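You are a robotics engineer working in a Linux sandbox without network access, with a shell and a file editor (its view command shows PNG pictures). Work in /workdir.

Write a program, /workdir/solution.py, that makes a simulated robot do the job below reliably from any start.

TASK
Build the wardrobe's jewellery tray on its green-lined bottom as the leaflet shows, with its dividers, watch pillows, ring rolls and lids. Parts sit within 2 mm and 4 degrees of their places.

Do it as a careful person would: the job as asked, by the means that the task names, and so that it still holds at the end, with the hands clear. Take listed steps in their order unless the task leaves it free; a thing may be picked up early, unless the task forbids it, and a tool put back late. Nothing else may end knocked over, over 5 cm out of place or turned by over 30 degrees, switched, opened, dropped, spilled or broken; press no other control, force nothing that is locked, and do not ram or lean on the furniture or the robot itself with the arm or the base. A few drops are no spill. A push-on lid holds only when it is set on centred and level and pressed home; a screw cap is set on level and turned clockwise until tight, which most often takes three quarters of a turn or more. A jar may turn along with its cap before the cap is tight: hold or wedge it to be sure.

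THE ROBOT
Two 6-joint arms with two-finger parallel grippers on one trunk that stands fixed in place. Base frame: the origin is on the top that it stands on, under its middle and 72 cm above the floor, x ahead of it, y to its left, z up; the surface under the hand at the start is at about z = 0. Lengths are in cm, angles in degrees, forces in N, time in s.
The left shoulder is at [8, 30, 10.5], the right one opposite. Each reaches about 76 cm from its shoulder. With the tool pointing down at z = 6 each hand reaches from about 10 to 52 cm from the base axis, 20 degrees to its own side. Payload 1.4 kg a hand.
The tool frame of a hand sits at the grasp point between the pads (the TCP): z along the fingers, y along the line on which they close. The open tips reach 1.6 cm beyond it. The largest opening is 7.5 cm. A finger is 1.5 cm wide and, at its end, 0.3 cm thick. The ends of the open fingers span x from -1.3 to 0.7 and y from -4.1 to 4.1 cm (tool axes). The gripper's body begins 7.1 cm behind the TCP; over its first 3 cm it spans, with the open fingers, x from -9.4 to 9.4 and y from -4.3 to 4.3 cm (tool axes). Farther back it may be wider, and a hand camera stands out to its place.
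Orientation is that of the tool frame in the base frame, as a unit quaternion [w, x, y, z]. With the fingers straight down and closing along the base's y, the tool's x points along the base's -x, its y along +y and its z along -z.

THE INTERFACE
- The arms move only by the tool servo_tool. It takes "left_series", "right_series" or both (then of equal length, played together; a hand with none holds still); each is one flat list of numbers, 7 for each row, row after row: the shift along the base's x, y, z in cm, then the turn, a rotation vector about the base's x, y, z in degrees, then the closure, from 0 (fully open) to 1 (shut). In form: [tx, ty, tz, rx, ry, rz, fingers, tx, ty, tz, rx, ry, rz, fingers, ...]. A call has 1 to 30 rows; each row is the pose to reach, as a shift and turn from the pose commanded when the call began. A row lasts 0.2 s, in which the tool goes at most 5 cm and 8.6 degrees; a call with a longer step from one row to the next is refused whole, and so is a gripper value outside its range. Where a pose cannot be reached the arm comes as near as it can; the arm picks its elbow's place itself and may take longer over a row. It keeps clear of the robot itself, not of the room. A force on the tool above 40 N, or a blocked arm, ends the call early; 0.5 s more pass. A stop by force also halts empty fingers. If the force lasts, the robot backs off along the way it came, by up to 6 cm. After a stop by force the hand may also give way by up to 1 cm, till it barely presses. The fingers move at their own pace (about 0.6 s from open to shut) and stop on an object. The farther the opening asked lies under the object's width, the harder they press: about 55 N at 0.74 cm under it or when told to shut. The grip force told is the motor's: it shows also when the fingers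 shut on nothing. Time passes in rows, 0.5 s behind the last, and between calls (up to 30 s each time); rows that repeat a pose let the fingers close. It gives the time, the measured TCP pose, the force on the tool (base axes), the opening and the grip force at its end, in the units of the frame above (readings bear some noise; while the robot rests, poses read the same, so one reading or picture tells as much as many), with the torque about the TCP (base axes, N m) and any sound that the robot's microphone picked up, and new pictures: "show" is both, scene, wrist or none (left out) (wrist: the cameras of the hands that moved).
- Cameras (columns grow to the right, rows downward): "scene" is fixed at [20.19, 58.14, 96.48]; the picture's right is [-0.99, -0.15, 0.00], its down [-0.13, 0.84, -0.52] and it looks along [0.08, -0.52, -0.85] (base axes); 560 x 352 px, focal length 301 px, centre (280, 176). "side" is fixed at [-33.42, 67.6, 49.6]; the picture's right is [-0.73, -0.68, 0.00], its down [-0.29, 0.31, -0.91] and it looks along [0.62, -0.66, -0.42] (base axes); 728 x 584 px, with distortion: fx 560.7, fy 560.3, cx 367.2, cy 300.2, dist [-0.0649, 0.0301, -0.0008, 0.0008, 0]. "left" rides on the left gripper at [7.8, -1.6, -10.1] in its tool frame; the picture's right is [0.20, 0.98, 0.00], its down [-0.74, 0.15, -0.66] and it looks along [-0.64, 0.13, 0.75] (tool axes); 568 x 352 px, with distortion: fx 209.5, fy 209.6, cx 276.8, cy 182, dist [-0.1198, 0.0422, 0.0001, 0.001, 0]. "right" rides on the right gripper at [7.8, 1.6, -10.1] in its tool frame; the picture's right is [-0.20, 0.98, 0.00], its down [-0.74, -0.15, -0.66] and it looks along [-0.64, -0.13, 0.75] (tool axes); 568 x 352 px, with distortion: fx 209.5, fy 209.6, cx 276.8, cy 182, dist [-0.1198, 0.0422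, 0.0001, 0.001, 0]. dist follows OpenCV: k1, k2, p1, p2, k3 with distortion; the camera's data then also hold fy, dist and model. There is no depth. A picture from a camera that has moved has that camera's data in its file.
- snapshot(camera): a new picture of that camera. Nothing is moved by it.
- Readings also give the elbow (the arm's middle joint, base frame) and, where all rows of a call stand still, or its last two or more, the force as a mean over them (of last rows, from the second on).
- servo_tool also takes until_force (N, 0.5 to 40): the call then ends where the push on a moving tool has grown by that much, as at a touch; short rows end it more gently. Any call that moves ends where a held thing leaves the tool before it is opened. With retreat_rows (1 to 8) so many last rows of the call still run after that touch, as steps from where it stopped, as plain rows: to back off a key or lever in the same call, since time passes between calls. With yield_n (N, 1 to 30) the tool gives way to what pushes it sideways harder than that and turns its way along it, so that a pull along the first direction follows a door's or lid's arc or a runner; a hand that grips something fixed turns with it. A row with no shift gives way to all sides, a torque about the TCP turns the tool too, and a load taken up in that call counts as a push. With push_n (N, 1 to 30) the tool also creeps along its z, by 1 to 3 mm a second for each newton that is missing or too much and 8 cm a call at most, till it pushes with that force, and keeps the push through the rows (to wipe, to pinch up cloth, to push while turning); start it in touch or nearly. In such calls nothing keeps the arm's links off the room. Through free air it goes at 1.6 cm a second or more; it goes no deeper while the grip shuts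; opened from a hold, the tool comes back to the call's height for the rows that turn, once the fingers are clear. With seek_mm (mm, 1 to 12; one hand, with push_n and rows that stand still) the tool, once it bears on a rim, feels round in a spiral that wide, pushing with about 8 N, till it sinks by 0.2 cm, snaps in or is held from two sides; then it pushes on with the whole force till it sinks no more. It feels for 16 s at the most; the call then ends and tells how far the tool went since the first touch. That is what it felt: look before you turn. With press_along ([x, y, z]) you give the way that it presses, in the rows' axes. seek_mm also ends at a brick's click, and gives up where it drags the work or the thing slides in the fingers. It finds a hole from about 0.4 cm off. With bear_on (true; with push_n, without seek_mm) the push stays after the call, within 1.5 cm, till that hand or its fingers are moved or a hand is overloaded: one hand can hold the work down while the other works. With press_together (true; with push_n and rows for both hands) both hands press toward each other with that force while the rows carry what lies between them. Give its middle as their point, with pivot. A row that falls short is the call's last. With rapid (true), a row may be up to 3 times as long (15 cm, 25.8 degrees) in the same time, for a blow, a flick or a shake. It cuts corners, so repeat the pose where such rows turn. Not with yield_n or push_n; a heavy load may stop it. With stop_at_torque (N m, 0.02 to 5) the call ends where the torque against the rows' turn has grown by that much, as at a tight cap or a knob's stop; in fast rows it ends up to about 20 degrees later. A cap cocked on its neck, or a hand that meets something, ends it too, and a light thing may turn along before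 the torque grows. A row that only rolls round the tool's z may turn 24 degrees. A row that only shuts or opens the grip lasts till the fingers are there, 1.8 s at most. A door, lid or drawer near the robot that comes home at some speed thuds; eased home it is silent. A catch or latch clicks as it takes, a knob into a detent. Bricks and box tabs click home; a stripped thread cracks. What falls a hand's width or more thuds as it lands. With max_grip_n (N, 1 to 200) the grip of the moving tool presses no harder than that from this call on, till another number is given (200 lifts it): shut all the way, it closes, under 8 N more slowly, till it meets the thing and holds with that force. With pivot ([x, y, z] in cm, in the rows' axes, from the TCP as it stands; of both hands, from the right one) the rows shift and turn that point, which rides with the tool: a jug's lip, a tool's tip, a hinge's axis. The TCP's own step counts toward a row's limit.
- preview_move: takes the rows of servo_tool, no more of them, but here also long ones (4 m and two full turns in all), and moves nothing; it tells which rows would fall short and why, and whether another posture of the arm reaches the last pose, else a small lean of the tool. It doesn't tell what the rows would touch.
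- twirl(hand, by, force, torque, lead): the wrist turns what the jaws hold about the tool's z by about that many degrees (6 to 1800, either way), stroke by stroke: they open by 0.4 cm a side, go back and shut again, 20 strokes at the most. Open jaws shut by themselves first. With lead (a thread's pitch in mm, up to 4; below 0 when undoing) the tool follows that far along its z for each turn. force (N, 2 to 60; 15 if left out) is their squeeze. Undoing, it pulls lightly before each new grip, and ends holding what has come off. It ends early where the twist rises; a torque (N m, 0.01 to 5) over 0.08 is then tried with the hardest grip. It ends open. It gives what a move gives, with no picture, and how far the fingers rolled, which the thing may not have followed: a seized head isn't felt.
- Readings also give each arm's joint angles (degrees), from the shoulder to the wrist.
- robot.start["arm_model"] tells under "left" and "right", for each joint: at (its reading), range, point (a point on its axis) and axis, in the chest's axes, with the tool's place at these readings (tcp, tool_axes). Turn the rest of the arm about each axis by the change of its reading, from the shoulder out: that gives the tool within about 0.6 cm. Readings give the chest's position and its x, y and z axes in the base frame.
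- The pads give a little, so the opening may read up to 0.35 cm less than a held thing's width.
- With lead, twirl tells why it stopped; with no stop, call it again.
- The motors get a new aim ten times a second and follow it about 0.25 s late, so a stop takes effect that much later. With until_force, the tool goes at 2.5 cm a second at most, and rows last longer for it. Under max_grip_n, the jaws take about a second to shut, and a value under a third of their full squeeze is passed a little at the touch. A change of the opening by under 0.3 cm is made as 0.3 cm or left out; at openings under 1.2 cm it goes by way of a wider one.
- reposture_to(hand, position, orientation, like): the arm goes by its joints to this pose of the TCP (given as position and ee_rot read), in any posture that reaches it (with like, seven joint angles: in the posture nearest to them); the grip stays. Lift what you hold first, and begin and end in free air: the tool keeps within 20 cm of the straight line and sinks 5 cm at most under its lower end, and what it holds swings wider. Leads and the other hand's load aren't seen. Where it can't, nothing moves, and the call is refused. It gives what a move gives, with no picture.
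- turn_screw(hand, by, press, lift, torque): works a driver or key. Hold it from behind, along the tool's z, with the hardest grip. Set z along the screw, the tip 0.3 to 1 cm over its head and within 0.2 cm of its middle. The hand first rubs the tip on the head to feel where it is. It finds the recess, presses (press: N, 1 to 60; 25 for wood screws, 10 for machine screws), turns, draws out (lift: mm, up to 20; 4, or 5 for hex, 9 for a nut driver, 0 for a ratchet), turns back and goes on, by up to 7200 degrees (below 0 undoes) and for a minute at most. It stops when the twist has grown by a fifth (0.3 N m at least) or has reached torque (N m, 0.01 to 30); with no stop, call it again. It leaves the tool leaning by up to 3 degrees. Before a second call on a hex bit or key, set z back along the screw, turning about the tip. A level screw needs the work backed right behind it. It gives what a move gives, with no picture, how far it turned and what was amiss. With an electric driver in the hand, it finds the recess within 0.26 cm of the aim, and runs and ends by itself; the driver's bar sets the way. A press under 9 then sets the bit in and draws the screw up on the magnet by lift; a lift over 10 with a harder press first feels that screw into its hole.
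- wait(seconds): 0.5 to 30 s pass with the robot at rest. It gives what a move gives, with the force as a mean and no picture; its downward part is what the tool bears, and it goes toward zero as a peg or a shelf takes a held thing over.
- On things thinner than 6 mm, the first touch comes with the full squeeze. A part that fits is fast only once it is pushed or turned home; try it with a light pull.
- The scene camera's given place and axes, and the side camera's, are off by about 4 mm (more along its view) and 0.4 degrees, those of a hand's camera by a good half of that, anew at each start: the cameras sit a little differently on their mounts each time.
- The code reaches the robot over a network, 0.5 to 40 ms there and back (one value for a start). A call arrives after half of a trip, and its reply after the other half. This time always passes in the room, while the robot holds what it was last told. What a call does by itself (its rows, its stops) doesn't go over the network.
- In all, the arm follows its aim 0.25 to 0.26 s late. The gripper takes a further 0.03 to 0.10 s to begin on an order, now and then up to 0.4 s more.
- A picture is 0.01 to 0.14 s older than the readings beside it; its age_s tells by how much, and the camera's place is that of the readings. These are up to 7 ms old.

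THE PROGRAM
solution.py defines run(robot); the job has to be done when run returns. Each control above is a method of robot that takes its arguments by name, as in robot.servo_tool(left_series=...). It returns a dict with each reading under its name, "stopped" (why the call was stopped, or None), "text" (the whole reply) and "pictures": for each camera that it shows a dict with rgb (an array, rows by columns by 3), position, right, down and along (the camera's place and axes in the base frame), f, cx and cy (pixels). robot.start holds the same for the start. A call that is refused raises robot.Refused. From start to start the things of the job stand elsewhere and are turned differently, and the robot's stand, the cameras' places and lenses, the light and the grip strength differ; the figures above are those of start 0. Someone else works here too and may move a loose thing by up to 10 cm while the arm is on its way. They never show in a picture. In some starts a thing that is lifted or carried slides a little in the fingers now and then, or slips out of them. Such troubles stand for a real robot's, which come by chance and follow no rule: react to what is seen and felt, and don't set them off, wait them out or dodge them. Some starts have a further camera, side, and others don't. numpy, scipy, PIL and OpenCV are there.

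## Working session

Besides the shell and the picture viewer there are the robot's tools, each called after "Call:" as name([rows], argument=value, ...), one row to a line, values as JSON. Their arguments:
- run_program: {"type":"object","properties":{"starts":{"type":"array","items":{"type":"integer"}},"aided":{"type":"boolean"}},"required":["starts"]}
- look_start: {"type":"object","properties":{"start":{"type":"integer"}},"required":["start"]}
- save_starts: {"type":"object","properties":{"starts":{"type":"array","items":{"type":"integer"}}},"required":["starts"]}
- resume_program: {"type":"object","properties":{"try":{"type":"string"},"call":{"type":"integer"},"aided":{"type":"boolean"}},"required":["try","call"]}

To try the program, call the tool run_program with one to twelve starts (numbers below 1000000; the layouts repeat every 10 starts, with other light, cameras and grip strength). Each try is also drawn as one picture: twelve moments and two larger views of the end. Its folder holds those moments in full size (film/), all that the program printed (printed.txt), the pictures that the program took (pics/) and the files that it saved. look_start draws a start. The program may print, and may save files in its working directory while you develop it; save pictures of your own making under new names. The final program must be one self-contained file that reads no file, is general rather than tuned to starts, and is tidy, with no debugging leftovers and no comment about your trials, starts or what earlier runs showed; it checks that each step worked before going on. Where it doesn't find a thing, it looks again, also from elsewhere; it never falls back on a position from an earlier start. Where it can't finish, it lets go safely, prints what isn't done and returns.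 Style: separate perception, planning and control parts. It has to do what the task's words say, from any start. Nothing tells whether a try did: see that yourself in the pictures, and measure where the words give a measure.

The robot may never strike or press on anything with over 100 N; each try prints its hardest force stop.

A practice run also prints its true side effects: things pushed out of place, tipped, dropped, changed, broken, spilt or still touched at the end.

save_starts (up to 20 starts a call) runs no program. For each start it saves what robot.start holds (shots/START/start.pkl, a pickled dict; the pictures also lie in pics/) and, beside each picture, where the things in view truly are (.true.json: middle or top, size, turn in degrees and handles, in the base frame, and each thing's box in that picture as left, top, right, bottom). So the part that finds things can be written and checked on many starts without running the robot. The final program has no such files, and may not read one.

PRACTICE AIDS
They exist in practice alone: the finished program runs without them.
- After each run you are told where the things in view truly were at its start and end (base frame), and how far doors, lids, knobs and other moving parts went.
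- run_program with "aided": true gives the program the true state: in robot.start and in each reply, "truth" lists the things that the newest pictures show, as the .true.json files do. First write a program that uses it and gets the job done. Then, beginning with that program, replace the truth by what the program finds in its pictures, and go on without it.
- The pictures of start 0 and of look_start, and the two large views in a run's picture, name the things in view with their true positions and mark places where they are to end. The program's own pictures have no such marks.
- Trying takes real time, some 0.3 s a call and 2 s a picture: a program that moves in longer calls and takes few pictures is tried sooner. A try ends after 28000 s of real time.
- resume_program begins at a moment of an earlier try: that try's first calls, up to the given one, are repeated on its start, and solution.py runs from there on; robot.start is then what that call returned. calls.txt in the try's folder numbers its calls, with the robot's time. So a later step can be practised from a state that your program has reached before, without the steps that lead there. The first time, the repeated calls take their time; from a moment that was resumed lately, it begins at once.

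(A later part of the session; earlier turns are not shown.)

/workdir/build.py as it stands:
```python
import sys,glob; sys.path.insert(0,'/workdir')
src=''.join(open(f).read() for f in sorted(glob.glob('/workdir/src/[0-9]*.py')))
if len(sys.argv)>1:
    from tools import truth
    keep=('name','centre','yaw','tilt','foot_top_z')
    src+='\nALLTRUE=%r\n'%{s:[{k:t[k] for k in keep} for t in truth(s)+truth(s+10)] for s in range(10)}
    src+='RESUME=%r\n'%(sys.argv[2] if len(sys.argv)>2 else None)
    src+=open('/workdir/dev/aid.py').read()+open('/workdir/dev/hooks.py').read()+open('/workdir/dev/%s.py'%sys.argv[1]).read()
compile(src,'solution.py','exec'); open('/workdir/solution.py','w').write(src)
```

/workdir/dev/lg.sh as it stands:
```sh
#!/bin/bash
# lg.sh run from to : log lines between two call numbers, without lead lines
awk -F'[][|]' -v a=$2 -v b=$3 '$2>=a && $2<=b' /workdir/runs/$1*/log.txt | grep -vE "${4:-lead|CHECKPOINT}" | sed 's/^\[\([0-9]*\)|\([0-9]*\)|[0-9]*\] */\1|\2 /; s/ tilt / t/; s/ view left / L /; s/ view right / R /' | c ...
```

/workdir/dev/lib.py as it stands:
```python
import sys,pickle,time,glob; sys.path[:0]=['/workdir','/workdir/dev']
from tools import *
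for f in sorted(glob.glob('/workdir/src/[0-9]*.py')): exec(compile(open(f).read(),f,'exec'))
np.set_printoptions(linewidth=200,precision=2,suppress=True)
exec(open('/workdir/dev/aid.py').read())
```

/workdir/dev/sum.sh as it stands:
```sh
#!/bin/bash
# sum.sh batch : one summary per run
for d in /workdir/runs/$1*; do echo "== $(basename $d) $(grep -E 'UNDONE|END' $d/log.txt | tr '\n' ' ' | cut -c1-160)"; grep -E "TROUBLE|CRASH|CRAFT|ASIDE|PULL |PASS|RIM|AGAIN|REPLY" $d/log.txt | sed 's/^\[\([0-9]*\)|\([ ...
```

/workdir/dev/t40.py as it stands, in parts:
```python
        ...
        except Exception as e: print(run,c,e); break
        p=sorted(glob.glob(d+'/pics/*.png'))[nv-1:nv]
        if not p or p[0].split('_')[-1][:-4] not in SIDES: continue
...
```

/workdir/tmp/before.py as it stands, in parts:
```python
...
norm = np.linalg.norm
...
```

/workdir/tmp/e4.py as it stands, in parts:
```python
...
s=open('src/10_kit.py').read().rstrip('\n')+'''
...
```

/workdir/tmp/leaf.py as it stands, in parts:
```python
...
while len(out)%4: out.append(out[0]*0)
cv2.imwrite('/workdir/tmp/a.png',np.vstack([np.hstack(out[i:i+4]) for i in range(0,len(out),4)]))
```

View /workdir/runs/037_start140/film.png

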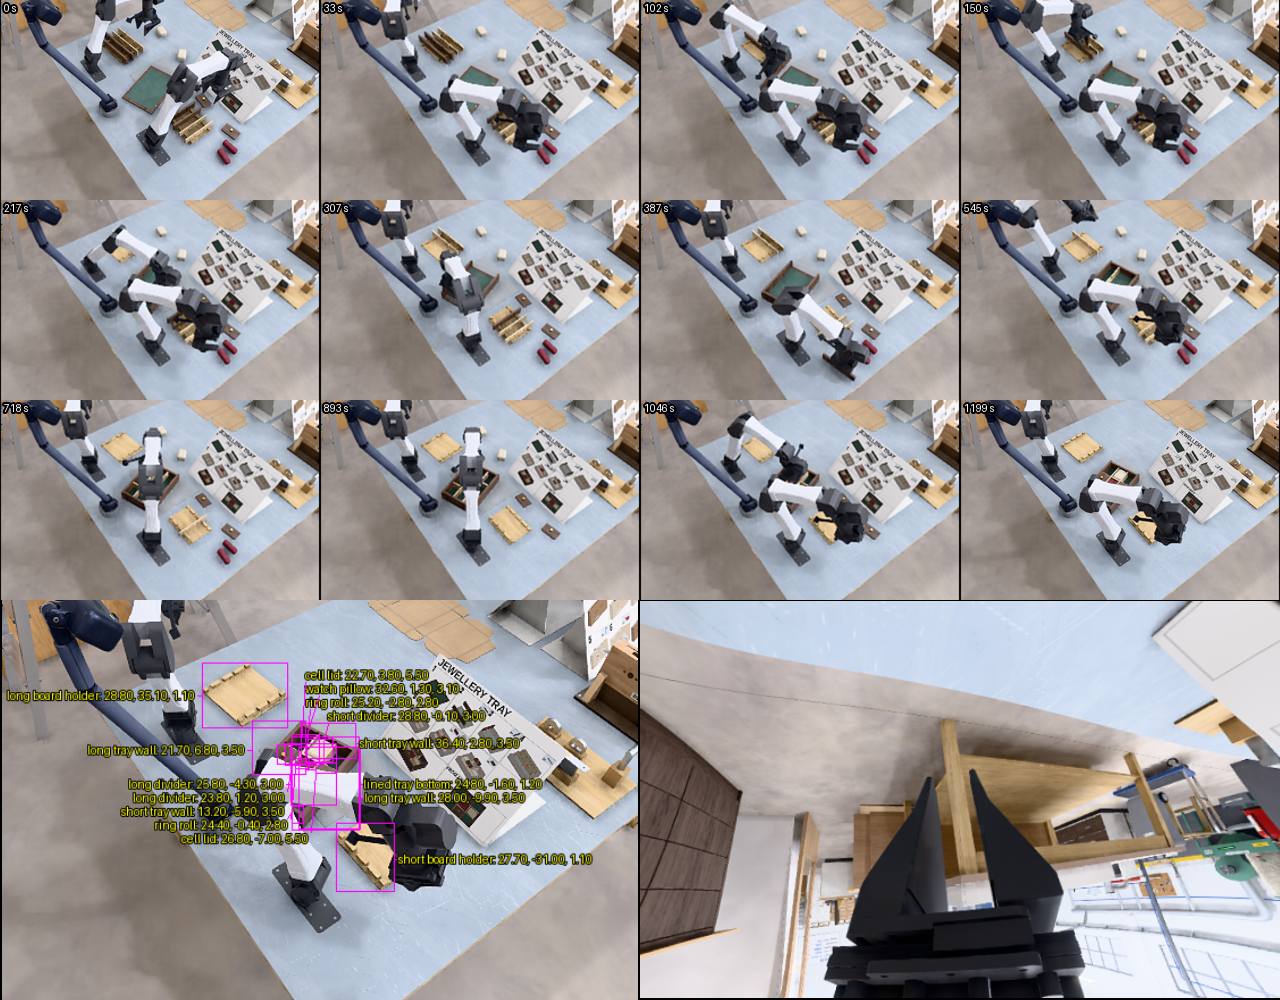

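```bash
cd /workdir; ls runs/037_start140 runs/037_start140/film; cat > dev/chk.py <<'EOF'
# chk.py FILE : seat errors from end positions typed as "start: B x y z yaw; W x y z yaw; ..."
import sys,numpy as np
from scipy.optimize import least_squares
P={'LW':(0,8.9,3.5,0),'SW':(12.4,0,3.5,90),'LD':(0,2.9,3.0,0),'SD':(4.2,0,3.0,90),'R':(0,1.28,2.8,0),'P':(8.2,0,3.1,0),'L':(0,5.75,5.5,0),'B':(0,0,1.2,0)}
for line in open(sys.argv[1]):
    if ':' not in line: continue
    name,rest=line.split(':'); items=[(w[0],np.array(w[1:],float)) for w in (s.split() for s in rest.split(';')) if w]
    B=next(v for k,v in items if k=='B')
    def err(f,k,v):
        a=np.radians(f[2]); p=np.array([[np.cos(a),np.sin(a)],[-np.sin(a),np.cos(a)]])@(v[:2]-f[:2])
        return min((p-s*np.array(P[k][:2]) for s in (1,-1)),key=np.linalg.norm)
    # the tray's frame is rounded too: refine it within its rounding from the boards
    f0=B[[0,1,3]]; f=least_squares(lambda f:np.concatenate([err(f,k,v) for k,v in items if k in('B','LW','SW','LD','SD')]),f0,bounds=(f0-(.05,.05,.5),f0+(.05,.05,.5))).x
    rows=[(np.hypot(np.linalg.norm(err(f,k,v)),v[2]-P[k][2]),abs((v[3]-f[2]-P[k][3]+90)%180-90),k) for k,v in items if k!='B']
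    print(name,len(rows),'parts; worst',' '.join('%s %.2f'%(k,d) for d,_,k in sorted(rows)[::-1][:3]),'; worst turn %.1f'%max(r[1] for r in rows))
EOF
cat > tmp/e037.txt <<'EOF'
140: B 24.8 -1.6 1.2 -160; LW 21.7 6.8 3.5 -160; SW 13.2 -5.9 3.5 -69; LD 25.8 -4.3 3 -160; SD 28.8 -.1 3 110; R 25.2 -2.8 2.8 20; L 26.8 -7 5.5 -159; LW 28 -9.9 3.5 20; SW 36.4 2.8 3.5 110; LD 23.8 1.2 3 -160; SD 20.9 -3 3 111; P 32.6 1.3 3.1 20; R 24.4 -.4 2.8 20; L 22.7 3.8 5.5 -160
141: B 32.5 -9 1.2 -176; LW 33.1 -17.9 3.5 4; SW 20.1 -9.9 3.5 -86; LD 32.3 -6.1 3 4; SD 28.3 -9.3 3 94; P 40.7 -8.6 3.1 4; R 32.6 -10.3 2.8 5; L 32.9 -14.8 5.5 5; LW 31.9 -.1 3.5 -176; SW 44.9 -8.2 3.5 94; LD 32.7 -11.9 3 4; SD 36.7 -8.7 3 94; P 24.4 -9.6 3.1 -176; R 32.4 -7.7 2.8 4; L 32 -3.2 5.5 -176
142: B 31.7 13.2 1.2 -93; LW 40.6 12.7 3.5 87; SW 32.4 25.6 3.5 177; LD 28.8 13.4 3 87; SD 32 17.4 3 177; P 31.3 5.1 3.1 87; R 30.5 13.2 2.8 -93; L 37.5 12.9 5.5 -93; LW 22.8 13.8 3.5 -93; SW 31 .9 3.5 -3; LD 34.6 13.1 3 87; SD 31.5 9.1 3 -3; P 32.2 21.5 3.1 86; R 33 13.3 2.8 -93; L 25.9 13.5 5.5 87
143: B 28.9 -22.9 1.2 -91; LW 20 -22.8 3.5 -91; SW 29 -10.5 3.5 179; LD 31.8 -23 3 -91; SD 28.9 -18.7 3 -1; P 28.8 -31.2 3.1 -91; R 30.2 -22.9 2.8 89; L 23.1 -22.8 5.5 90; LW 37.8 -23.1 3.5 89; SW 28.7 -35.3 3.5 -1; LD 26 -22.9 3 -91; SD 28.8 -27.1 3 -1; P 29 -14.6 3.1 -91; R 27.6 -22.9 2.8 89; L 34.6 -23 5.5 -90
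144: B 40.5 22.4 1.2 -171; LW 39.1 31.2 3.5 -171; SW 52.7 24.3 3.5 99; LD 40.9 19.5 3 -171; SD 36.3 21.8 3 -81; P 32.3 21.2 3.1 -172; R 40.3 23.7 2.8 -172; L 39.5 28.1 5.5 -171; LW 41.8 13.6 3.5 9; SW 28.2 20.6 3.5 -81; LD 40 25.3 3 -171; SD 44.6 23 3 -81; P 48.7 23.6 3.1 -171; R 40.7 21.1 2.8 -171; L 41.4 16.6 5.5 9
145: B 32 22.5 1.2 -91; LW 40.9 22.4 3.5 89; SW 32.1 34.9 3.5 179; LD 34.8 22.4 3 89; SD 32 26.7 3 -1; P 31.8 14.3 3.1 89; R 33.2 22.5 2.8 -91; L 26.2 22.5 5.5 89; LW 23 22.6 3.5 -91; SW 31.8 10.1 3.5 -1; LD 29 22.5 3 89; SD 31.9 18.3 3 -1; P 32.1 30.6 3.1 -91; R 30.7 22.4 2.8 89; L 37.7 22.5 5.5 -91
146: B 33.1 22.5 1.2 -90; LW 42 22.5 3.5 90; SW 33.1 34.9 3.5 180; LD 35.9 22.5 3 90; SD 33 26.7 3 180; P 33.1 30.7 3.1 90; R 34.4 22.4 2.8 -90; L 27.2 22.5 5.5 -90; LW 24.2 22.5 3.5 -90; SW 33 10.1 3.5 0; LD 30.1 22.5 3 90; SD 33 18.3 3 180; P 33.1 14.3 3.1 -89; R 31.8 22.5 2.8 90; L 38.8 22.5 5.5 90
147: B 38.2 25.7 1.2 6; LW 37.2 34.5 3.5 -174; SW 25.8 24.4 3.5 -84; LD 37.8 28.6 3 -174; SD 34 25.3 3 -84; P 30.1 24.8 3.1 -174; R 38.1 27 2.8 6; L 37.6 31.5 5.5 -174; LW 39.1 16.8 3.5 6; SW 50.5 27 3.5 96; LD 38.5 22.8 3 -174; SD 42.3 26.2 3 -84; P 46.3 26.5 3.1 7; R 38.4 24.4 2.8 6; L 38.8 19.9 5.5 -174
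148: B 26.5 22.8 1.2 86; LW 35.4 22.1 3.5 86; SW 27.4 35.2 3.5 176; LD 29.4 22.6 3 86; SD 26.2 18.6 3 -4; P 25.9 14.6 3.1 86; R 27.8 22.7 2.8 86; L 32.3 22.3 5.5 -94; LW 17.6 23.4 3.5 -94; SW 25.6 10.4 3.5 -4; LD 23.6 23 3 86; SD 26.8 27 3 176; P 27.1 31 3.1 -93; R 25.2 22.9 2.8 86; L 20.7 23.2 5.5 -94
149: B 28.9 20 1.2 10; LW 30.5 11.2 3.5 10; SW 41.1 22.2 3.5 100; LD 29.5 17.1 3 -170; SD 24.8 19.2 3 -80; P 37 21.4 3.1 12; R 28.7 21.2 2.8 10; L 27.9 25.7 5.5 -170; LW 27.3 28.7 3.5 -170; SW 16.7 17.7 3.5 -80; LD 28.4 22.8 3 -170; SD 33.1 20.7 3 -80; P 20.8 18.4 3.1 10; R 29.1 18.6 2.8 -170; L 29.9 14.3 5.5 11
EOF
python dev/chk.py tmp/e037.txt
```

```text
runs/037_start140:
calls.txt
film
film.png
pics
printed.txt
solution.py

runs/037_start140/film:
00_0s.png
01_33s.png
02_102s.png
03_150s.png
04_217s.png
05_307s.png
06_387s.png
07_545s.png
08_718s.png
09_893s.png
10_1046s.png
11_1199s.png
140 13 parts; worst L 0.11 P 0.10 R 0.08 ; worst turn 0.5
141 14 parts; worst P 0.15 L 0.13 P 0.09 ; worst turn 1.1
142 14 parts; worst R 0.14 R 0.13 L 0.11 ; worst turn 0.7
143 14 parts; worst P 0.12 P 0.09 LW 0.06 ; worst turn 0.8
144 14 parts; worst L 0.15 P 0.14 L 0.09 ; worst turn 0.6
145 14 parts; worst R 0.11 P 0.10 L 0.08 ; worst turn 0.3
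146 14 parts; worst R 0.12 L 0.10 P 0.07 ; worst turn 1.1
147 14 parts; worst R 0.11 P 0.10 L 0.10 ; worst turn 0.9
148 14 parts; worst L 0.10 L 0.07 LW 0.05 ; worst turn 1.1
149 14 parts; worst R 0.11 P 0.09 L 0.09 ; worst turn 1.6
```

```bash
cd /workdir; cat > dev/last.py <<'EOF'
# last.py RUN x y yaw [n]: the last hand pictures that show the tray, with a top view at the cushions' height and their seats drawn in
import sys,glob,json,numpy as np,cv2
d='/workdir/runs/'+sys.argv[1]; x0,y0,yaw=map(float,sys.argv[2:5]); n=int(sys.argv[5]) if len(sys.argv)>5 else 4
fs=[f for f in sorted(glob.glob(d+'/pics/*.png')) if 'left' in f[-10:] or 'right' in f[-10:]]
pick=[fs[int(i)] for i in sys.argv[6:]] or fs[-n:]
ims=[]
for f in pick:
    im=cv2.resize(cv2.imread(f),None,fx=1.6,fy=1.6,interpolation=cv2.INTER_CUBIC); cv2.putText(im,f.split('/')[-1],(5,20),0,.7,(0,255,255),2); ims.append(im)
while len(ims)%2: ims.append(ims[0]*0)
cv2.imwrite('/workdir/tmp/a.png',np.vstack([np.hstack(ims[i:i+2]) for i in range(0,len(ims),2)]))
EOF
python dev/last.py 037_start140 24.8 -1.6 -160 4 -12 -9 -2 -1
```

```text
(no output)
```

View /workdir/tmp/a.png

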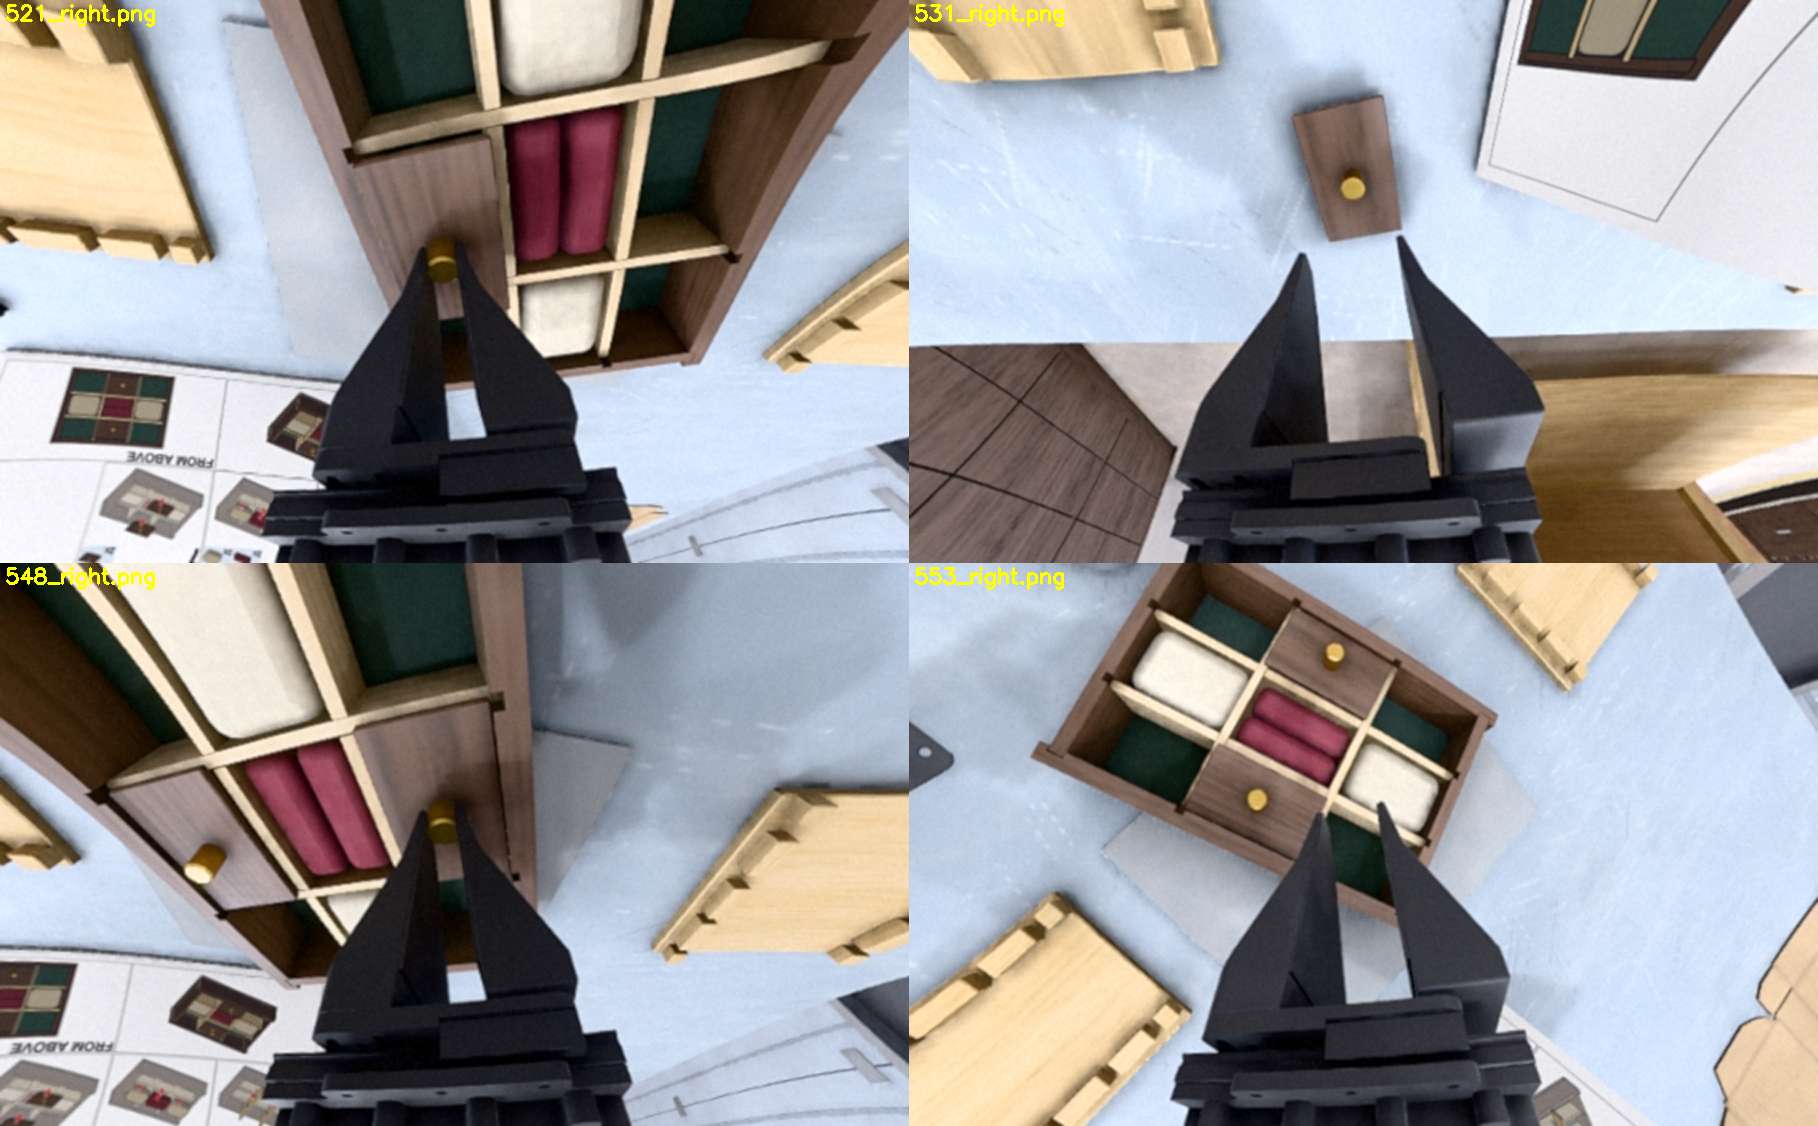

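View /workdir/runs/037_start144/film.png

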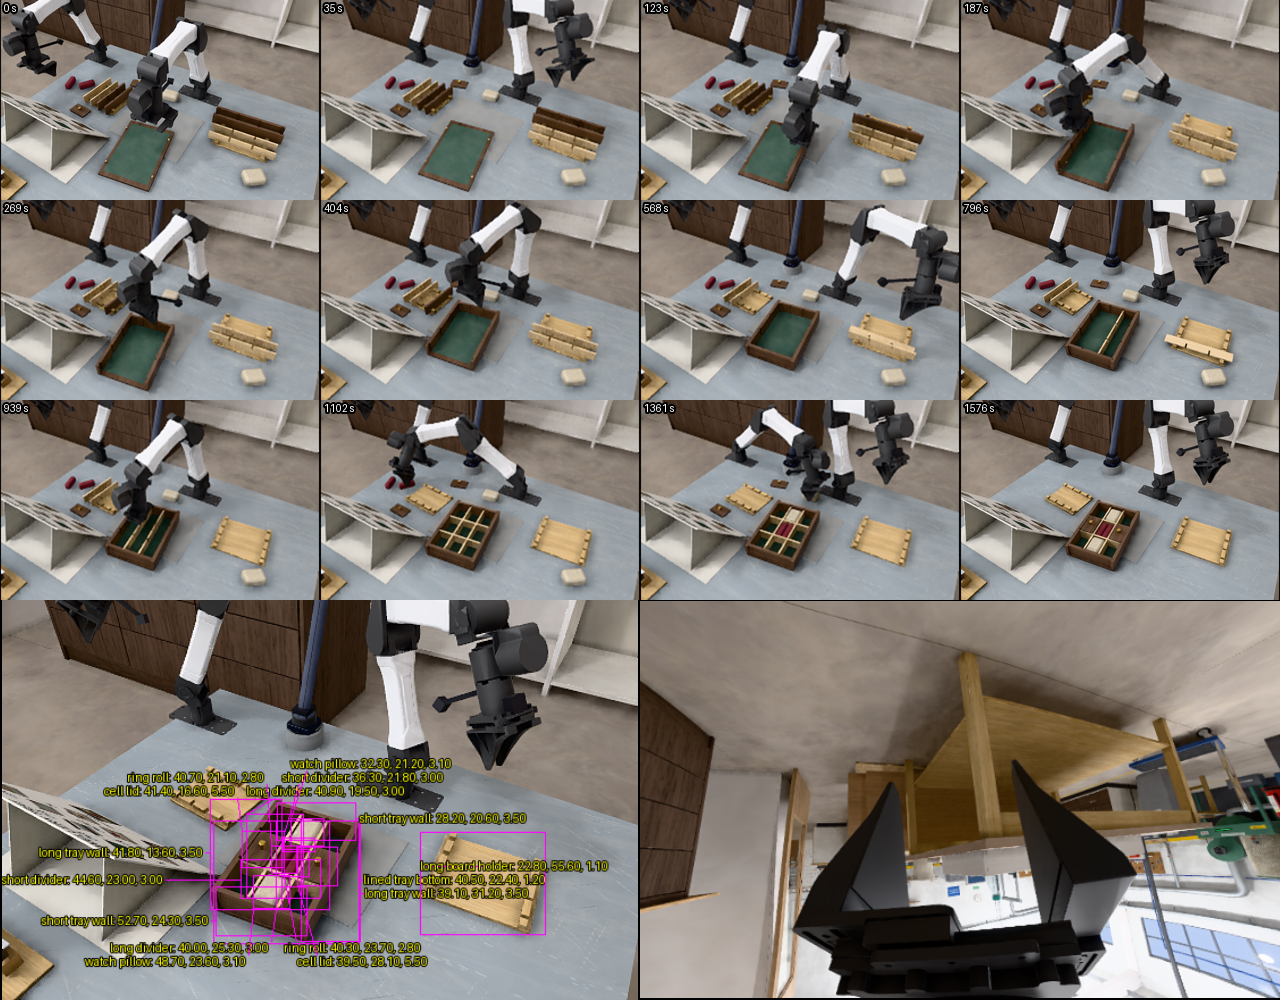

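```bash
cd /workdir; cat runs/037_start144/printed.txt; python build.py run_full; echo built dev
```

```text
Trouble: the bottom is not where it was.
Trouble: the left arm was stopped: stopped in row 4 (left hand): the held thing left the tool; the commanded pose is now the measured one.
Trouble: the fingers missed the long divider.
The tray is built.
built dev
```

Call:
run_program(starts=[140,144,148], aided=true)

```text
start 140: the program ran to its end; ended at 1368 s after 563 calls; force stops 0; side effects: none; picture: runs/038_start140/film.png
truly, at the start (base frame, cm): lined tray bottom middle [24.9, -1.6, 1.2], turned -160.0 degrees; long tray wall middle [22.2, 34.3, 3.2], turned -83.0 degrees; short tray wall middle [27.6, -24.2, 3.2], turned -179.0 degrees; long divider middle [31.1, 35.4, 2.7], turned -83.0 degrees; short divider middle [27.7, -33.2, 2.7], turned 1.0 degrees; watch pillow middle [55.3, 31.2, 1.9], turned -100.0 degrees; ring roll middle [29.1, -53.5, 1.6], turned -97.0 degrees; cell lid middle [42.7, -24.0, 1.3], turned -95.0 degrees; long tray wall middle [26.6, 34.9, 3.2], turned 97.0 degrees; short tray wall middle [27.6, -28.7, 3.2], turned 1.0 degrees; long divider middle [35.6, 36.0, 2.7], turned -83.0 degrees; short divider middle [27.7, -37.7, 2.7], turned 1.0 degrees; watch pillow middle [53.1, 7.4, 1.9], turned 46.0 degrees; ring roll middle [34.7, -51.8, 1.6], turned -85.0 degrees; cell lid middle [41.3, -45.9, 1.3], turned 100.0 degrees; long board holder middle [28.9, 35.1, 1.1], turned -83.0 degrees
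truly, at the end (base frame, cm): lined tray bottom middle [24.8, -1.6, 1.2], turned -160.0 degrees; long tray wall middle [21.7, 6.8, 3.5], turned -160.0 degrees; short tray wall middle [13.2, -5.9, 3.5], turned -70.0 degrees; long divider middle [25.8, -4.3, 3.0], turned -160.0 degrees; short divider middle [20.8, -3.0, 3.0], turned 110.0 degrees; watch pillow middle [17.0, -4.3, 3.1], turned 20.0 degrees; ring roll middle [25.2, -2.8, 2.8], turned 21.0 degrees; cell lid middle [26.7, -6.9, 5.5], turned -160.0 degrees; long tray wall middle [27.9, -9.9, 3.5], turned 20.0 degrees; short tray wall middle [36.4, 2.7, 3.5], turned 110.0 degrees; long divider middle [23.8, 1.2, 3.0], turned -160.0 degrees; short divider middle [28.7, -0.1, 3.0], turned 110.0 degrees; watch pillow middle [32.5, 1.3, 3.1], turned 20.0 degrees; ring roll middle [24.3, -0.3, 2.8], turned 20.0 degrees; cell lid middle [22.7, 3.8, 5.5], turned -160.0 degrees; long board holder middle [28.8, 35.1, 1.1], turned -83.0 degrees
truly, parts that move: brown sample box right back ear turns from 90 (shut) to 0 (open) degrees: 0 at the start, 0 to 0 on the way, 0 at the end; brown sample box right side turns from 90 (shut) to 0 (open) degrees: 0 at the start, 0 to 0 on the way, 0 at the end
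Trouble: the long wall does not go in.
Trouble: the watch pillow is not where it was.
undone [] troubles 2

start 144: the program ran to its end; ended at 1420 s after 586 calls; force stops 0; side effects: none; picture: runs/038_start144/film.png
truly, at the start (base frame, cm): lined tray bottom middle [48.2, 24.6, 1.2], turned -169.0 degrees; long tray wall middle [14.0, 55.0, 3.2], turned -85.0 degrees; short tray wall middle [30.7, 2.2, 3.2], turned 176.0 degrees; long divider middle [23.0, 55.7, 2.7], turned -85.0 degrees; short divider middle [30.0, -6.7, 2.7], turned -4.0 degrees; watch pillow middle [37.9, 64.1, 1.9], turned 127.0 degrees; ring roll middle [28.4, -19.5, 1.6], turned 148.0 degrees; cell lid middle [14.1, 1.4, 1.3], turned 105.0 degrees; long tray wall middle [18.5, 55.3, 3.2], turned 95.0 degrees; short tray wall middle [30.3, -2.2, 3.2], turned -4.0 degrees; long divider middle [27.5, 56.1, 2.7], turned -85.0 degrees; short divider middle [29.7, -11.2, 2.7], turned -4.0 degrees; watch pillow middle [15.2, 19.8, 1.9], turned 97.0 degrees; ring roll middle [31.5, -27.4, 1.6], turned 20.0 degrees; cell lid middle [42.8, -10.1, 1.3], turned -93.0 degrees; leaflet middle [59.9, -10.0, 11.8], turned -90.0 degrees
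truly, at the end (base frame, cm): lined tray bottom middle [39.8, 24.2, 1.2], turned -170.0 degrees; long tray wall middle [38.3, 33.0, 3.5], turned -170.0 degrees; short tray wall middle [52.0, 26.3, 3.5], turned 100.0 degrees; long divider middle [39.3, 27.2, 3.0], turned -170.0 degrees; short divider middle [35.6, 23.6, 3.0], turned -80.0 degrees; watch pillow middle [38.3, 64.7, 1.9], turned 130.0 degrees; ring roll middle [39.6, 25.6, 2.8], turned -171.0 degrees; cell lid middle [14.1, 1.4, 1.3], turned 105.0 degrees; long tray wall middle [41.3, 15.4, 3.5], turned 9.0 degrees; short tray wall middle [27.5, 22.2, 3.5], turned -80.0 degrees; long divider middle [40.3, 21.4, 3.0], turned -170.0 degrees; short divider middle [43.9, 25.0, 3.0], turned -80.0 degrees; watch pillow middle [31.6, 23.0, 3.1], turned 9.0 degrees; ring roll middle [40.1, 23.0, 2.8], turned -170.0 degrees; cell lid middle [42.8, -10.1, 1.3], turned -93.0 degrees; long board holder middle [20.8, 55.5, 1.1], turned -86.0 degrees
truly, parts that move: brown sample box right lid wing turns from 90 (shut) to 0 (open) degrees: 0 at the start, 0 to 0 on the way, 0 at the end
Trouble: the left arm was stopped: stopped in row 7 (left hand): the held thing left the tool; the commanded pose is now the measured one.
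Trouble: the fingers missed the watch pillow.
Trouble: the short wall is not where it was.
Trouble: the tray is out of reach.
Trouble: the tray is out of reach.
Trouble: the tray is out of reach.
Trouble: the tray is out of reach.
undone ['short wall', 'watch pillow', 'lid', 'lid'] troubles 7

start 148: the program ran to its end; ended at 1333 s after 564 calls; force stops 0; side effects: none; picture: runs/038_start148/film.png
truly, at the start (base frame, cm): lined tray bottom middle [26.5, 22.7, 1.2], turned 86.0 degrees; long tray wall middle [8.7, 52.5, 2.3], turned 55.0 degrees; short tray wall middle [25.9, 2.3, 3.2], turned -176.0 degrees; long divider middle [31.0, 56.9, 2.7], turned -98.0 degrees; short divider middle [26.4, -6.7, 2.7], turned 4.0 degrees; watch pillow middle [43.2, 55.2, 1.9], turned -92.0 degrees; ring roll middle [30.9, -23.0, 1.6], turned -39.0 degrees; cell lid middle [43.5, 3.0, 1.3], turned -90.0 degrees; long tray wall middle [53.4, 37.3, 2.3], turned 96.0 degrees; short tray wall middle [26.2, -2.2, 3.2], turned 4.0 degrees; long divider middle [35.4, 56.2, 2.7], turned -98.0 degrees; short divider middle [26.7, -11.2, 2.7], turned 4.0 degrees; watch pillow middle [60.9, 51.3, 1.9], turned -114.0 degrees; ring roll middle [41.9, -28.8, 1.6], turned -38.0 degrees; cell lid middle [43.4, -10.5, 1.3], turned -96.0 degrees; long board holder middle [28.7, 57.2, 1.1], turned -98.0 degrees
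truly, at the end (base frame, cm): lined tray bottom middle [26.5, 22.8, 1.2], turned 86.0 degrees; long tray wall middle [35.4, 22.1, 3.5], turned 86.0 degrees; short tray wall middle [27.4, 35.1, 3.5], turned 176.0 degrees; long divider middle [29.4, 22.5, 3.0], turned 86.0 degrees; short divider middle [26.2, 18.5, 3.0], turned -4.0 degrees; watch pillow middle [26.0, 14.5, 3.1], turned 86.0 degrees; ring roll middle [27.9, 22.7, 2.8], turned 86.0 degrees; cell lid middle [32.3, 22.3, 5.5], turned 86.0 degrees; long tray wall middle [17.6, 23.4, 3.5], turned -94.0 degrees; short tray wall middle [25.6, 10.4, 3.5], turned -4.0 degrees; long divider middle [23.6, 23.0, 3.0], turned 86.0 degrees; short divider middle [26.8, 26.9, 3.0], turned 176.0 degrees; watch pillow middle [27.2, 30.9, 3.1], turned -94.0 degrees; ring roll middle [25.3, 22.9, 2.8], turned 86.0 degrees; cell lid middle [20.7, 23.1, 5.5], turned -94.0 degrees; long board holder middle [28.7, 57.2, 1.1], turned -98.0 degrees
truly, parts that move: brown sample box right back ear turns from 90 (shut) to 0 (open) degrees: 0 at the start, 0 to 0 on the way, 0 at the end
Trouble: the right arm does not reach.
undone [] troubles 1
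```

```bash
cd /workdir; dev/sum.sh 038 30; dev/lg.sh 038_start144 470 600 'lead|evidence' 330
```

```text
== 038_start140 [563|227|1368] UNDONE [563|227|1368] END 1802s 
44|23 start_far_end 0 0.62 0.33 AGAIN;71|34 start_near_end 0 -0.05 -0.85 AGAIN;78|37 start_near_end 1 -0.06 -0.79 AGAIN;85|40 start_near_end 2 -0.06 -0.89 AGAIN;92|43 start_near_end 3 -0.07 -0.78 AGAIN;99|46 start_near_end 4 -0.08 -0.83 AGAIN;99|46 TROUBLE the long wall does not go in;122|55 start_near_end 0 -0.21 -1.14 AGAIN;129|58 start_near_end 1 -0.13 -1.02 AGAIN;139|62 start_far_end 0 0.75 0.31 AGAIN;144|64 push_home 0 0.77 0.64 AGAIN;223|93 start_far_end 0 1.27 1.11 AGAIN;228|95 push_home 0 4.17 4.03 AGAIN;411|166 TROUBLE the watch pillow is not where it was;
== 038_start144 [586|241|1420] UNDONE short wall watch pillow lid lid [586|241|1420] END 1723s 
106|46 PULL 47.93 24.70 1.26;191|81 REPLY stopped in row 7 (left hand): the held thing left the tool; the commanded pose is now the measure;191|81 TROUBLE the left arm was stopped: stopped in row 7 (left hand): the held thing left the tool; the comma;253|107 push_home 0 4.50 4.32 AGAIN;469|192 TROUBLE the fingers missed the watch pillow;505|207 TROUBLE the short wall is not where it was;542|224 TROUBLE the tray is out of reach;558|229 TROUBLE the tray is out of reach;570|234 TROUBLE the tray is out of reach;582|239 TROUBLE the tray is out of reach;
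wpi 0.11 E(0.1 -0.2 0.0 tilt 0) == 038_start148 [564|220|1333] UNDONE [564|220|1333] END 1682s 
496|196 lower 0 0.58 AGAIN;503|199 lower 1 0.61 AGAIN;505|200 TROUBLE the right arm does not reach;
482|197 sift 5
482|197 sift 5
482|197 sift 5
482|197 sift 5
498|204 sift 12
498|204 sift 12
498|204 sift 12
498|204 FOUND swa(28,22,3.5) swa(52,26,3.6) sdi(36,24,3.1) sdi(44,25,3.1) wpi(38,65,1.6)~ lli(43,-10,1.4) lli(14,1,1.4) bbo(40,24,1.3) lho(20,55,1.4) sho(30,-4,1.1) lle(60,-9,11.8)
498|204 CHECKPOINT 1471s
498|204 TAKE short wall left 51.88 26.38 3.58 stand t0 at 0.00 0.00 4.00
501|205 L swa  103/0.65,8/0.13 102/0.66,11/0.27 moved 0.80 0.2 T(0.3 -0.9 -0.1 t0) |
503|206 L swa  108/0.69,11/0.27 107/0.70,11/0.27 moved 0.02 0.1 T(0.3 -0.9 -0.1 t0) |
505|207 L swa  112/0.67,8/0.05 110/0.67,8/0.05 moved 0.02 0.1 T(0.3 -0.9 -0.0 t0) | lwa0.5 bbo0.6
505|207 TROUBLE the short wall is not where it was
505|207 CHECKPOINT 1500s
505|207 RECOVER
517|212 sift 5
517|212 sift 5
517|212 sift 5
517|212 FOUND swa(28,22,3.5) swa(52,27,3.6) sdi(44,25,3.1) wpi(38,65,1.6)~ lli(43,-10,1.4) lli(14,1,1.4) bbo(40,24,1.3) lho(21,55,1.3) sho(30,-4,1.1) lle(60,-9,11.8)
517|212 CHECKPOINT 1525s
517|212 PRESS short wall
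520|213 L bbo  3/0.33,3/0.33 3/0.26,3/0.26 moved 0.03 0.1 T(0.2 -0.1 -0.1 t0) | rro0.3
522|214 L bbo  2/0.17,2/0.17 2/0.17,2/0.17 moved 0.01 0.0 T(0.2 -0.1 -0.1 t0) | rro0.4
524|215 L bbo  2/0.19,2/0.19 2/0.19,2/0.19 moved 0.01 0.0 T(0.2 -0.1 -0.1 t0) | rro0.4
525|215 press 5.45
526|216 L bbo  1/0.10,1/0.10 1/0.10,1/0.10 moved 0.02 0.1 T(0.2 -0.1 -0.1 t0) | rro0.4
529|217 L swa  143/0.86,16/0.57 moved 0.01 0.1 T(0.2 -0.1 -0.1 t0) |
529|217 PLACED lwa 0.05 ok; lwa 0.01 ok; swa 0.01 ok; ldi 0.05 ok; ldi 0.05 ok; sdi 0.08 ok; sdi 0.22 ok; rro 0.08 ok; rro 0.04 ok; wpi 0.08 E(0.1 -0.2 0.0 t0);
530|218 CHECKPOINT 1558s
530|218 PRESS short divider
532|219 L bbo  110/0.50,24/0.55 104/0.52,24/0.55 moved 0.04 0.1 T(0.2 -0.1 -0.1 t0) | rro0.3
534|220 L bbo  125/0.16,21/0.34 143/0.14,21/0.33 moved 0.02 0.0 T(0.2 -0.1 -0.1 t0) | rro0.3
536|221 L bbo  122/0.17,21/0.39 114/0.18,22/0.37 moved 0.03 0.0 T(0.2 -0.1 -0.1 t0) | rro0.3
537|221 press 4.42
538|222 L bbo  74/0.20,20/0.35 75/0.20,20/0.35 moved 0.01 0.0 T(0.2 -0.1 -0.1 t0) | rro0.3
541|223 L sdi  112/0.88,1/0.69 moved 0.00 0.1 T(0.2 0.0 -0.2 t0) | rro0.1
541|223 PLACED lwa 0.04 ok; lwa 0.03 ok; swa 0.02 ok; ldi 0.04 ok; ldi 0.05 ok; sdi 0.06 ok; sdi 0.02 ok; rro 0.08 ok; rro 0.03 ok; wpi 0.10 E(0.1 -0.2 0.0 t0);
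542|224 CHECKPOINT 1588s
542|224 TROUBLE the tray is out of reach
542|224 CHECKPOINT 1600s
542|224 RECOVER
558|229 sift 5
558|229 FOUND swa(27,22,3.5) wpi(38,65,1.6)~ lli(43,-10,1.4) lli(14,1,1.4) bbo(40,24,1.3) lho(20,55,1.3) sho(30,-4,1.1) lle(60,-9,11.8)
558|229 CHECKPOINT 1629s
558|229 TROUBLE the tray is out of reach
558|229 CHECKPOINT 1641s
558|229 RECOVER
570|234 sift 5
570|234 FOUND swa(27,22,3.5) wpi(38,65,1.6)~ lli(43,-10,1.4) lli(14,1,1.4) bbo(40,24,1.3) lho(20,55,1.3) sho(30,-5,1.1) lle(60,-9,11.8)
570|234 CHECKPOINT 1666s
570|234 TROUBLE the tray is out of reach
570|234 CHECKPOINT 1678s
570|234 RECOVER
582|239 sift 5
582|239 FOUND swa(27,22,3.5) wpi(38,65,1.6)~ lli(43,-10,1.4) lli(14,1,1.4) bbo(40,24,1.3) lho(20,55,1.3) sho(30,-4,1.1) lle(60,-9,11.8)
582|239 CHECKPOINT 1701s
582|239 TROUBLE the tray is out of reach
586|241 PLACED lwa 0.04 ok; lwa 0.04 ok; swa 0.04 ok; ldi 0.03 ok; ldi 0.06 ok; sdi 0.06 ok; sdi 0.02 ok; rro 0.08 ok; rro 0.03 ok; wpi 0.11 E(0.1 -0.2 0.0 t0);
586|241 UNDONE short wall watch pillow lid lid
586|241 END 1723s
```

```bash
cd /workdir; dev/lg.sh 038_start144 440 499 'lead|evidence' 330; grep -n "sift" runs/038_start144/log.txt | cut -c1-400; cat dev/v.py; cat dev/cp.py
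```

```text
440|180 L wpi H 46/0.86,29/0.88 moved 0.04 0.4 T(0.2 -0.1 0.0 t0) |
442|181 L wpi H 48/0.86,30/0.85 moved 0.02 0.3 T(0.2 -0.1 -0.0 t1) |
444|182 L wpi H 47/0.89,31/0.87 moved 0.01 0.3 T(0.3 -0.1 -0.1 t0) |
447|183 L wpi H 28/0.82,14/0.81 moved 0.02 0.1 T(0.3 -0.1 -0.1 t0) | sdi0.6 rro0.4 bbo0.3
447|183 lower 0 1.79 ok
447|183 RELEASE watch pillow 0.01 0.18 1.76 0.34 -0.27 0.10
450|183 CHECKPOINT 1286s
450|183 PRESS watch pillow
452|184 L bbo  131/0.70,43/0.57 moved 0.03 0.0 T(0.4 -0.2 -0.1 t0) | rro0.1
454|185 L bbo  124/0.65,12/0.38 124/0.66,12/0.38 moved 0.01 0.0 T(0.4 -0.2 -0.1 t0) |
455|185 press 4.58
456|186 L bbo  163/0.44,67/0.11 146/0.74,68/0.80 moved 0.65 0.1 T(-0.2 -0.3 -0.1 t0) | swa0.1 sdi0.0 sdi0.1 wpi0.3
457|186 PLACED lwa 0.07 ok; lwa 0.06 ok; swa 0.05 ok; swa 0.05 ok; ldi 0.04 ok; ldi 0.06 ok; sdi 0.08 ok; sdi 0.04 ok; rro 0.06 ok; rro 0.00 ok; wpi 0.00 E(0.1 -0.2 0.0 t0);
458|187 CHECKPOINT 1305s
458|187 TAKE watch pillow left 37.50 64.14 1.74 pass t20 at 2.00 2.15 1.90
460|188 L wpi  44/0.78,20/0.74 moved 0.44 1.1 T(0.2 -0.4 0.2 t0) |
462|189 L wpi  58/0.58,20/0.71 58/0.58,20/0.71 moved 0.04 0.0 T(0.2 -0.5 0.2 t0) |
464|190 L wpi  59/0.60,20/0.78 59/0.63,20/0.81 moved 0.21 0.6 T(0.1 -0.5 0.2 t0) |
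466|191 L wpi  59/0.60,20/0.82 59/0.61,20/0.79 moved 0.09 0.5 T(0.1 -0.5 0.2 t0) |
468|192 L wpi  58/0.58,20/0.75 58/0.61,20/0.80 moved 0.13 0.5 T(0.1 -0.4 0.2 t0) |
469|192 TROUBLE the fingers missed the watch pillow
469|192 CHECKPOINT 1361s
469|192 RECOVER
482|197 sift 5
482|197 sift 5
482|197 sift 5
482|197 sift 5
498|204 sift 12
498|204 sift 12
498|204 sift 12
498|204 FOUND swa(28,22,3.5) swa(52,26,3.6) sdi(36,24,3.1) sdi(44,25,3.1) wpi(38,65,1.6)~ lli(43,-10,1.4) lli(14,1,1.4) bbo(40,24,1.3) lho(20,55,1.4) sho(30,-4,1.1) lle(60,-9,11.8)
498|204 CHECKPOINT 1471s
498|204 TAKE short wall left 51.88 26.38 3.58 stand t0 at 0.00 0.00 4.00
1:[22|13|46]   sift 13
219:[204|86|464]   sift 5
220:[204|86|464]   sift 5
521:[482|197|1108]   sift 5
522:[482|197|1108]   sift 5
523:[482|197|1108]   sift 5
524:[482|197|1108]   sift 5
528:[498|204|1161]   sift 12
529:[498|204|1161]   sift 12
530:[498|204|1161]   sift 12
546:[517|212|1226]   sift 5
547:[517|212|1226]   sift 5
548:[517|212|1226]   sift 5
582:[558|229|1330]   sift 5
588:[570|234|1366]   sift 5
594:[582|239|1403]   sift 5
import sys,glob,cv2,numpy as np
d=sorted(glob.glob('/workdir/runs/*'))[-1] if sys.argv[1]=='-' else glob.glob('/workdir/runs/%s*'%sys.argv[1])[0]
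ims=[cv2.imread('%s/v/%03d.jpg'%(d,int(k))) for k in sys.argv[2:]]
h,w=max(i.shape[0] for i in ims),max(i.shape[1] for i in ims); cols=1 if len(ims)==1 else 2
S=np.zeros(((len(ims)+cols-1)//cols*h,cols*w,3),np.uint8)
for k,i in enumerate(ims): S[k//cols*h:k//cols*h+i.shape[0],k%cols*w:k%cols*w+i.shape[1]]=i
cv2.imwrite('/workdir/tmp/a.png',S)
exec(open('/workdir/dev/lib.py').read())
class Spy: pass
DEV=SimpleNamespace(robot=None)
class U(pickle.Unpickler):
    def persistent_load(s,k): return None if k=='robot' else globals()[k[6:]] if k.startswith('class:') else SHAPES[k]
    def find_class(s,m,n): return globals()[n] if n in globals() and not m.startswith(('numpy','types','builtins')) else super().find_class(m,n)
def restore(run,name): return U(open(glob.glob('/workdir/runs/%s*'%run)[0]+'/cp/%s.pkl'%name,'rb')).load()
```

```bash
cd /workdir; grep -n "FOUND" runs/038_start144/log.txt | head -2 | cut -c1-420; dev/lg.sh 038_start144 178 210 'lead|evidence' 200; python dev/v.py 038_start144 185 186 188 192; ls runs/038_start144/cp | tr '\n' ' '
```

```text
10:[22|13|46] FOUND lwa(14,55,3.2) lwa(18,55,3.2) swa(31,2,3.2) swa(30,-2,3.2) ldi(27,56,2.7) ldi(23,56,2.7) sdi(30,-11,2.7) sdi(30,-7,2.7) rro(28,-20,1.6) rro(31,-27,1.6) wpi(15,20,1.9) wpi(38,64,2.3)~ lli(43,-10,1.3) lli(14,1,1.3) bbo(48,25,1.2) lho(20,55,1.1) sho(30,-4,1.1) lle(60,-9,11.8)
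222:[204|86|464] FOUND ldi(27,56,2.8) ldi(23,55,2.8) sdi(30,-11,2.7) sdi(30,-7,2.7) rro(28,-20,1.6) rro(31,-27,1.6) wpi(15,20,1.9) wpi(38,64,1.9)~ lli(43,-10,1.4) lli(14,1,1.3) bbo(40,24,1.3) lho(20,55,1.2) sho(30,-4,1.1) lle(60,-9,11.8)
183|78 L swa  94/0.96,7/0.89 moved 0.03 0.1 T(0.2 -0.1 -0.0 t0) |
183|78 PLACED lwa 0.03 ok; lwa 0.03 ok; swa 0.00 ok; swa 0.04 ok;
183|78 CHECKPOINT 553s
183|78 TAKE long divider left 22.50 55.73 2.73 fit t0 at 6.20 0.00 3.10
185|79 L ldi  92/0.87,11/0.94 moved 0.09 0.1 T(0.6 0.0 -0.0 t0) | wpi0.5
187|80 L ldi  89/0.85,15/0.85 moved 0.02 0.1 T(0.6 -0.0 -0.0 t0) | wpi0.5
189|81 L ldi  73/0.82,13/0.83 moved 0.02 0.1 T(0.6 -0.0 -0.0 t0) | wpi0.5 lho0.6
190|81 gripped 0.52
191|81 REPLY stopped in row 7 (left hand): the held thing left the tool; the commanded pose is now the measured one |
191|81 TROUBLE the left arm was stopped: stopped in row 7 (left hand): the held thing left the tool; the commanded pose is now the measured one
191|81 CHECKPOINT 565s
191|81 RECOVER
204|86 sift 5
204|86 sift 5
204|86 FOUND ldi(27,56,2.8) ldi(23,55,2.8) sdi(30,-11,2.7) sdi(30,-7,2.7) rro(28,-20,1.6) rro(31,-27,1.6) wpi(15,20,1.9) wpi(38,64,1.9)~ lli(43,-10,1.4) lli(14,1,1.3) bbo(40,24,1.3) lho(20,55,1.2) sho
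204|86 CHECKPOINT 581s
204|86 TAKE long divider left 22.52 55.23 2.84 fit t0 at 6.20 0.00 3.10
206|87 L ldi  62/0.73,12/0.80 moved 0.04 0.1 T(0.5 0.0 -0.1 t0) |
208|88 L ldi  87/0.87,15/0.71 moved 0.01 0.1 T(0.5 -0.0 -0.1 t0) | wpi0.6
210|89 L ldi  78/0.84,13/0.81 moved 0.03 0.1 T(0.5 -0.0 -0.1 t0) | lho0.6
0022.pkl 0032.pkl 0050.pkl 0059.pkl 0078.pkl 0088.pkl 0106.pkl 0125.pkl 0138.pkl 0147.pkl 0155.pkl 0164.pkl 0183.pkl 0191.pkl 0204.pkl 0213.pkl 0231.pkl 0240.pkl 0260.pkl 0269.pkl 0287.pkl 0300.pkl 0318.pkl 0331.pkl 0343.pkl 0351.pkl 0361.pkl 0369.pkl 0382.pkl 0395.pkl 0403.pkl 0420.pkl 0428.pkl 0438.pkl 0450.pkl 0458.pkl 0469.pkl 0498.pkl 0505.pkl 0517.pkl 0530.pkl 0542.pkl 0558.pkl 0570.pkl 0582.pkl search0022_13.pkl search0204_5.pkl search0482_5.pkl search0498_12.pkl search0517_5.pkl search0558_5.pkl search0570_5.pkl search0582_5.pkl 
```

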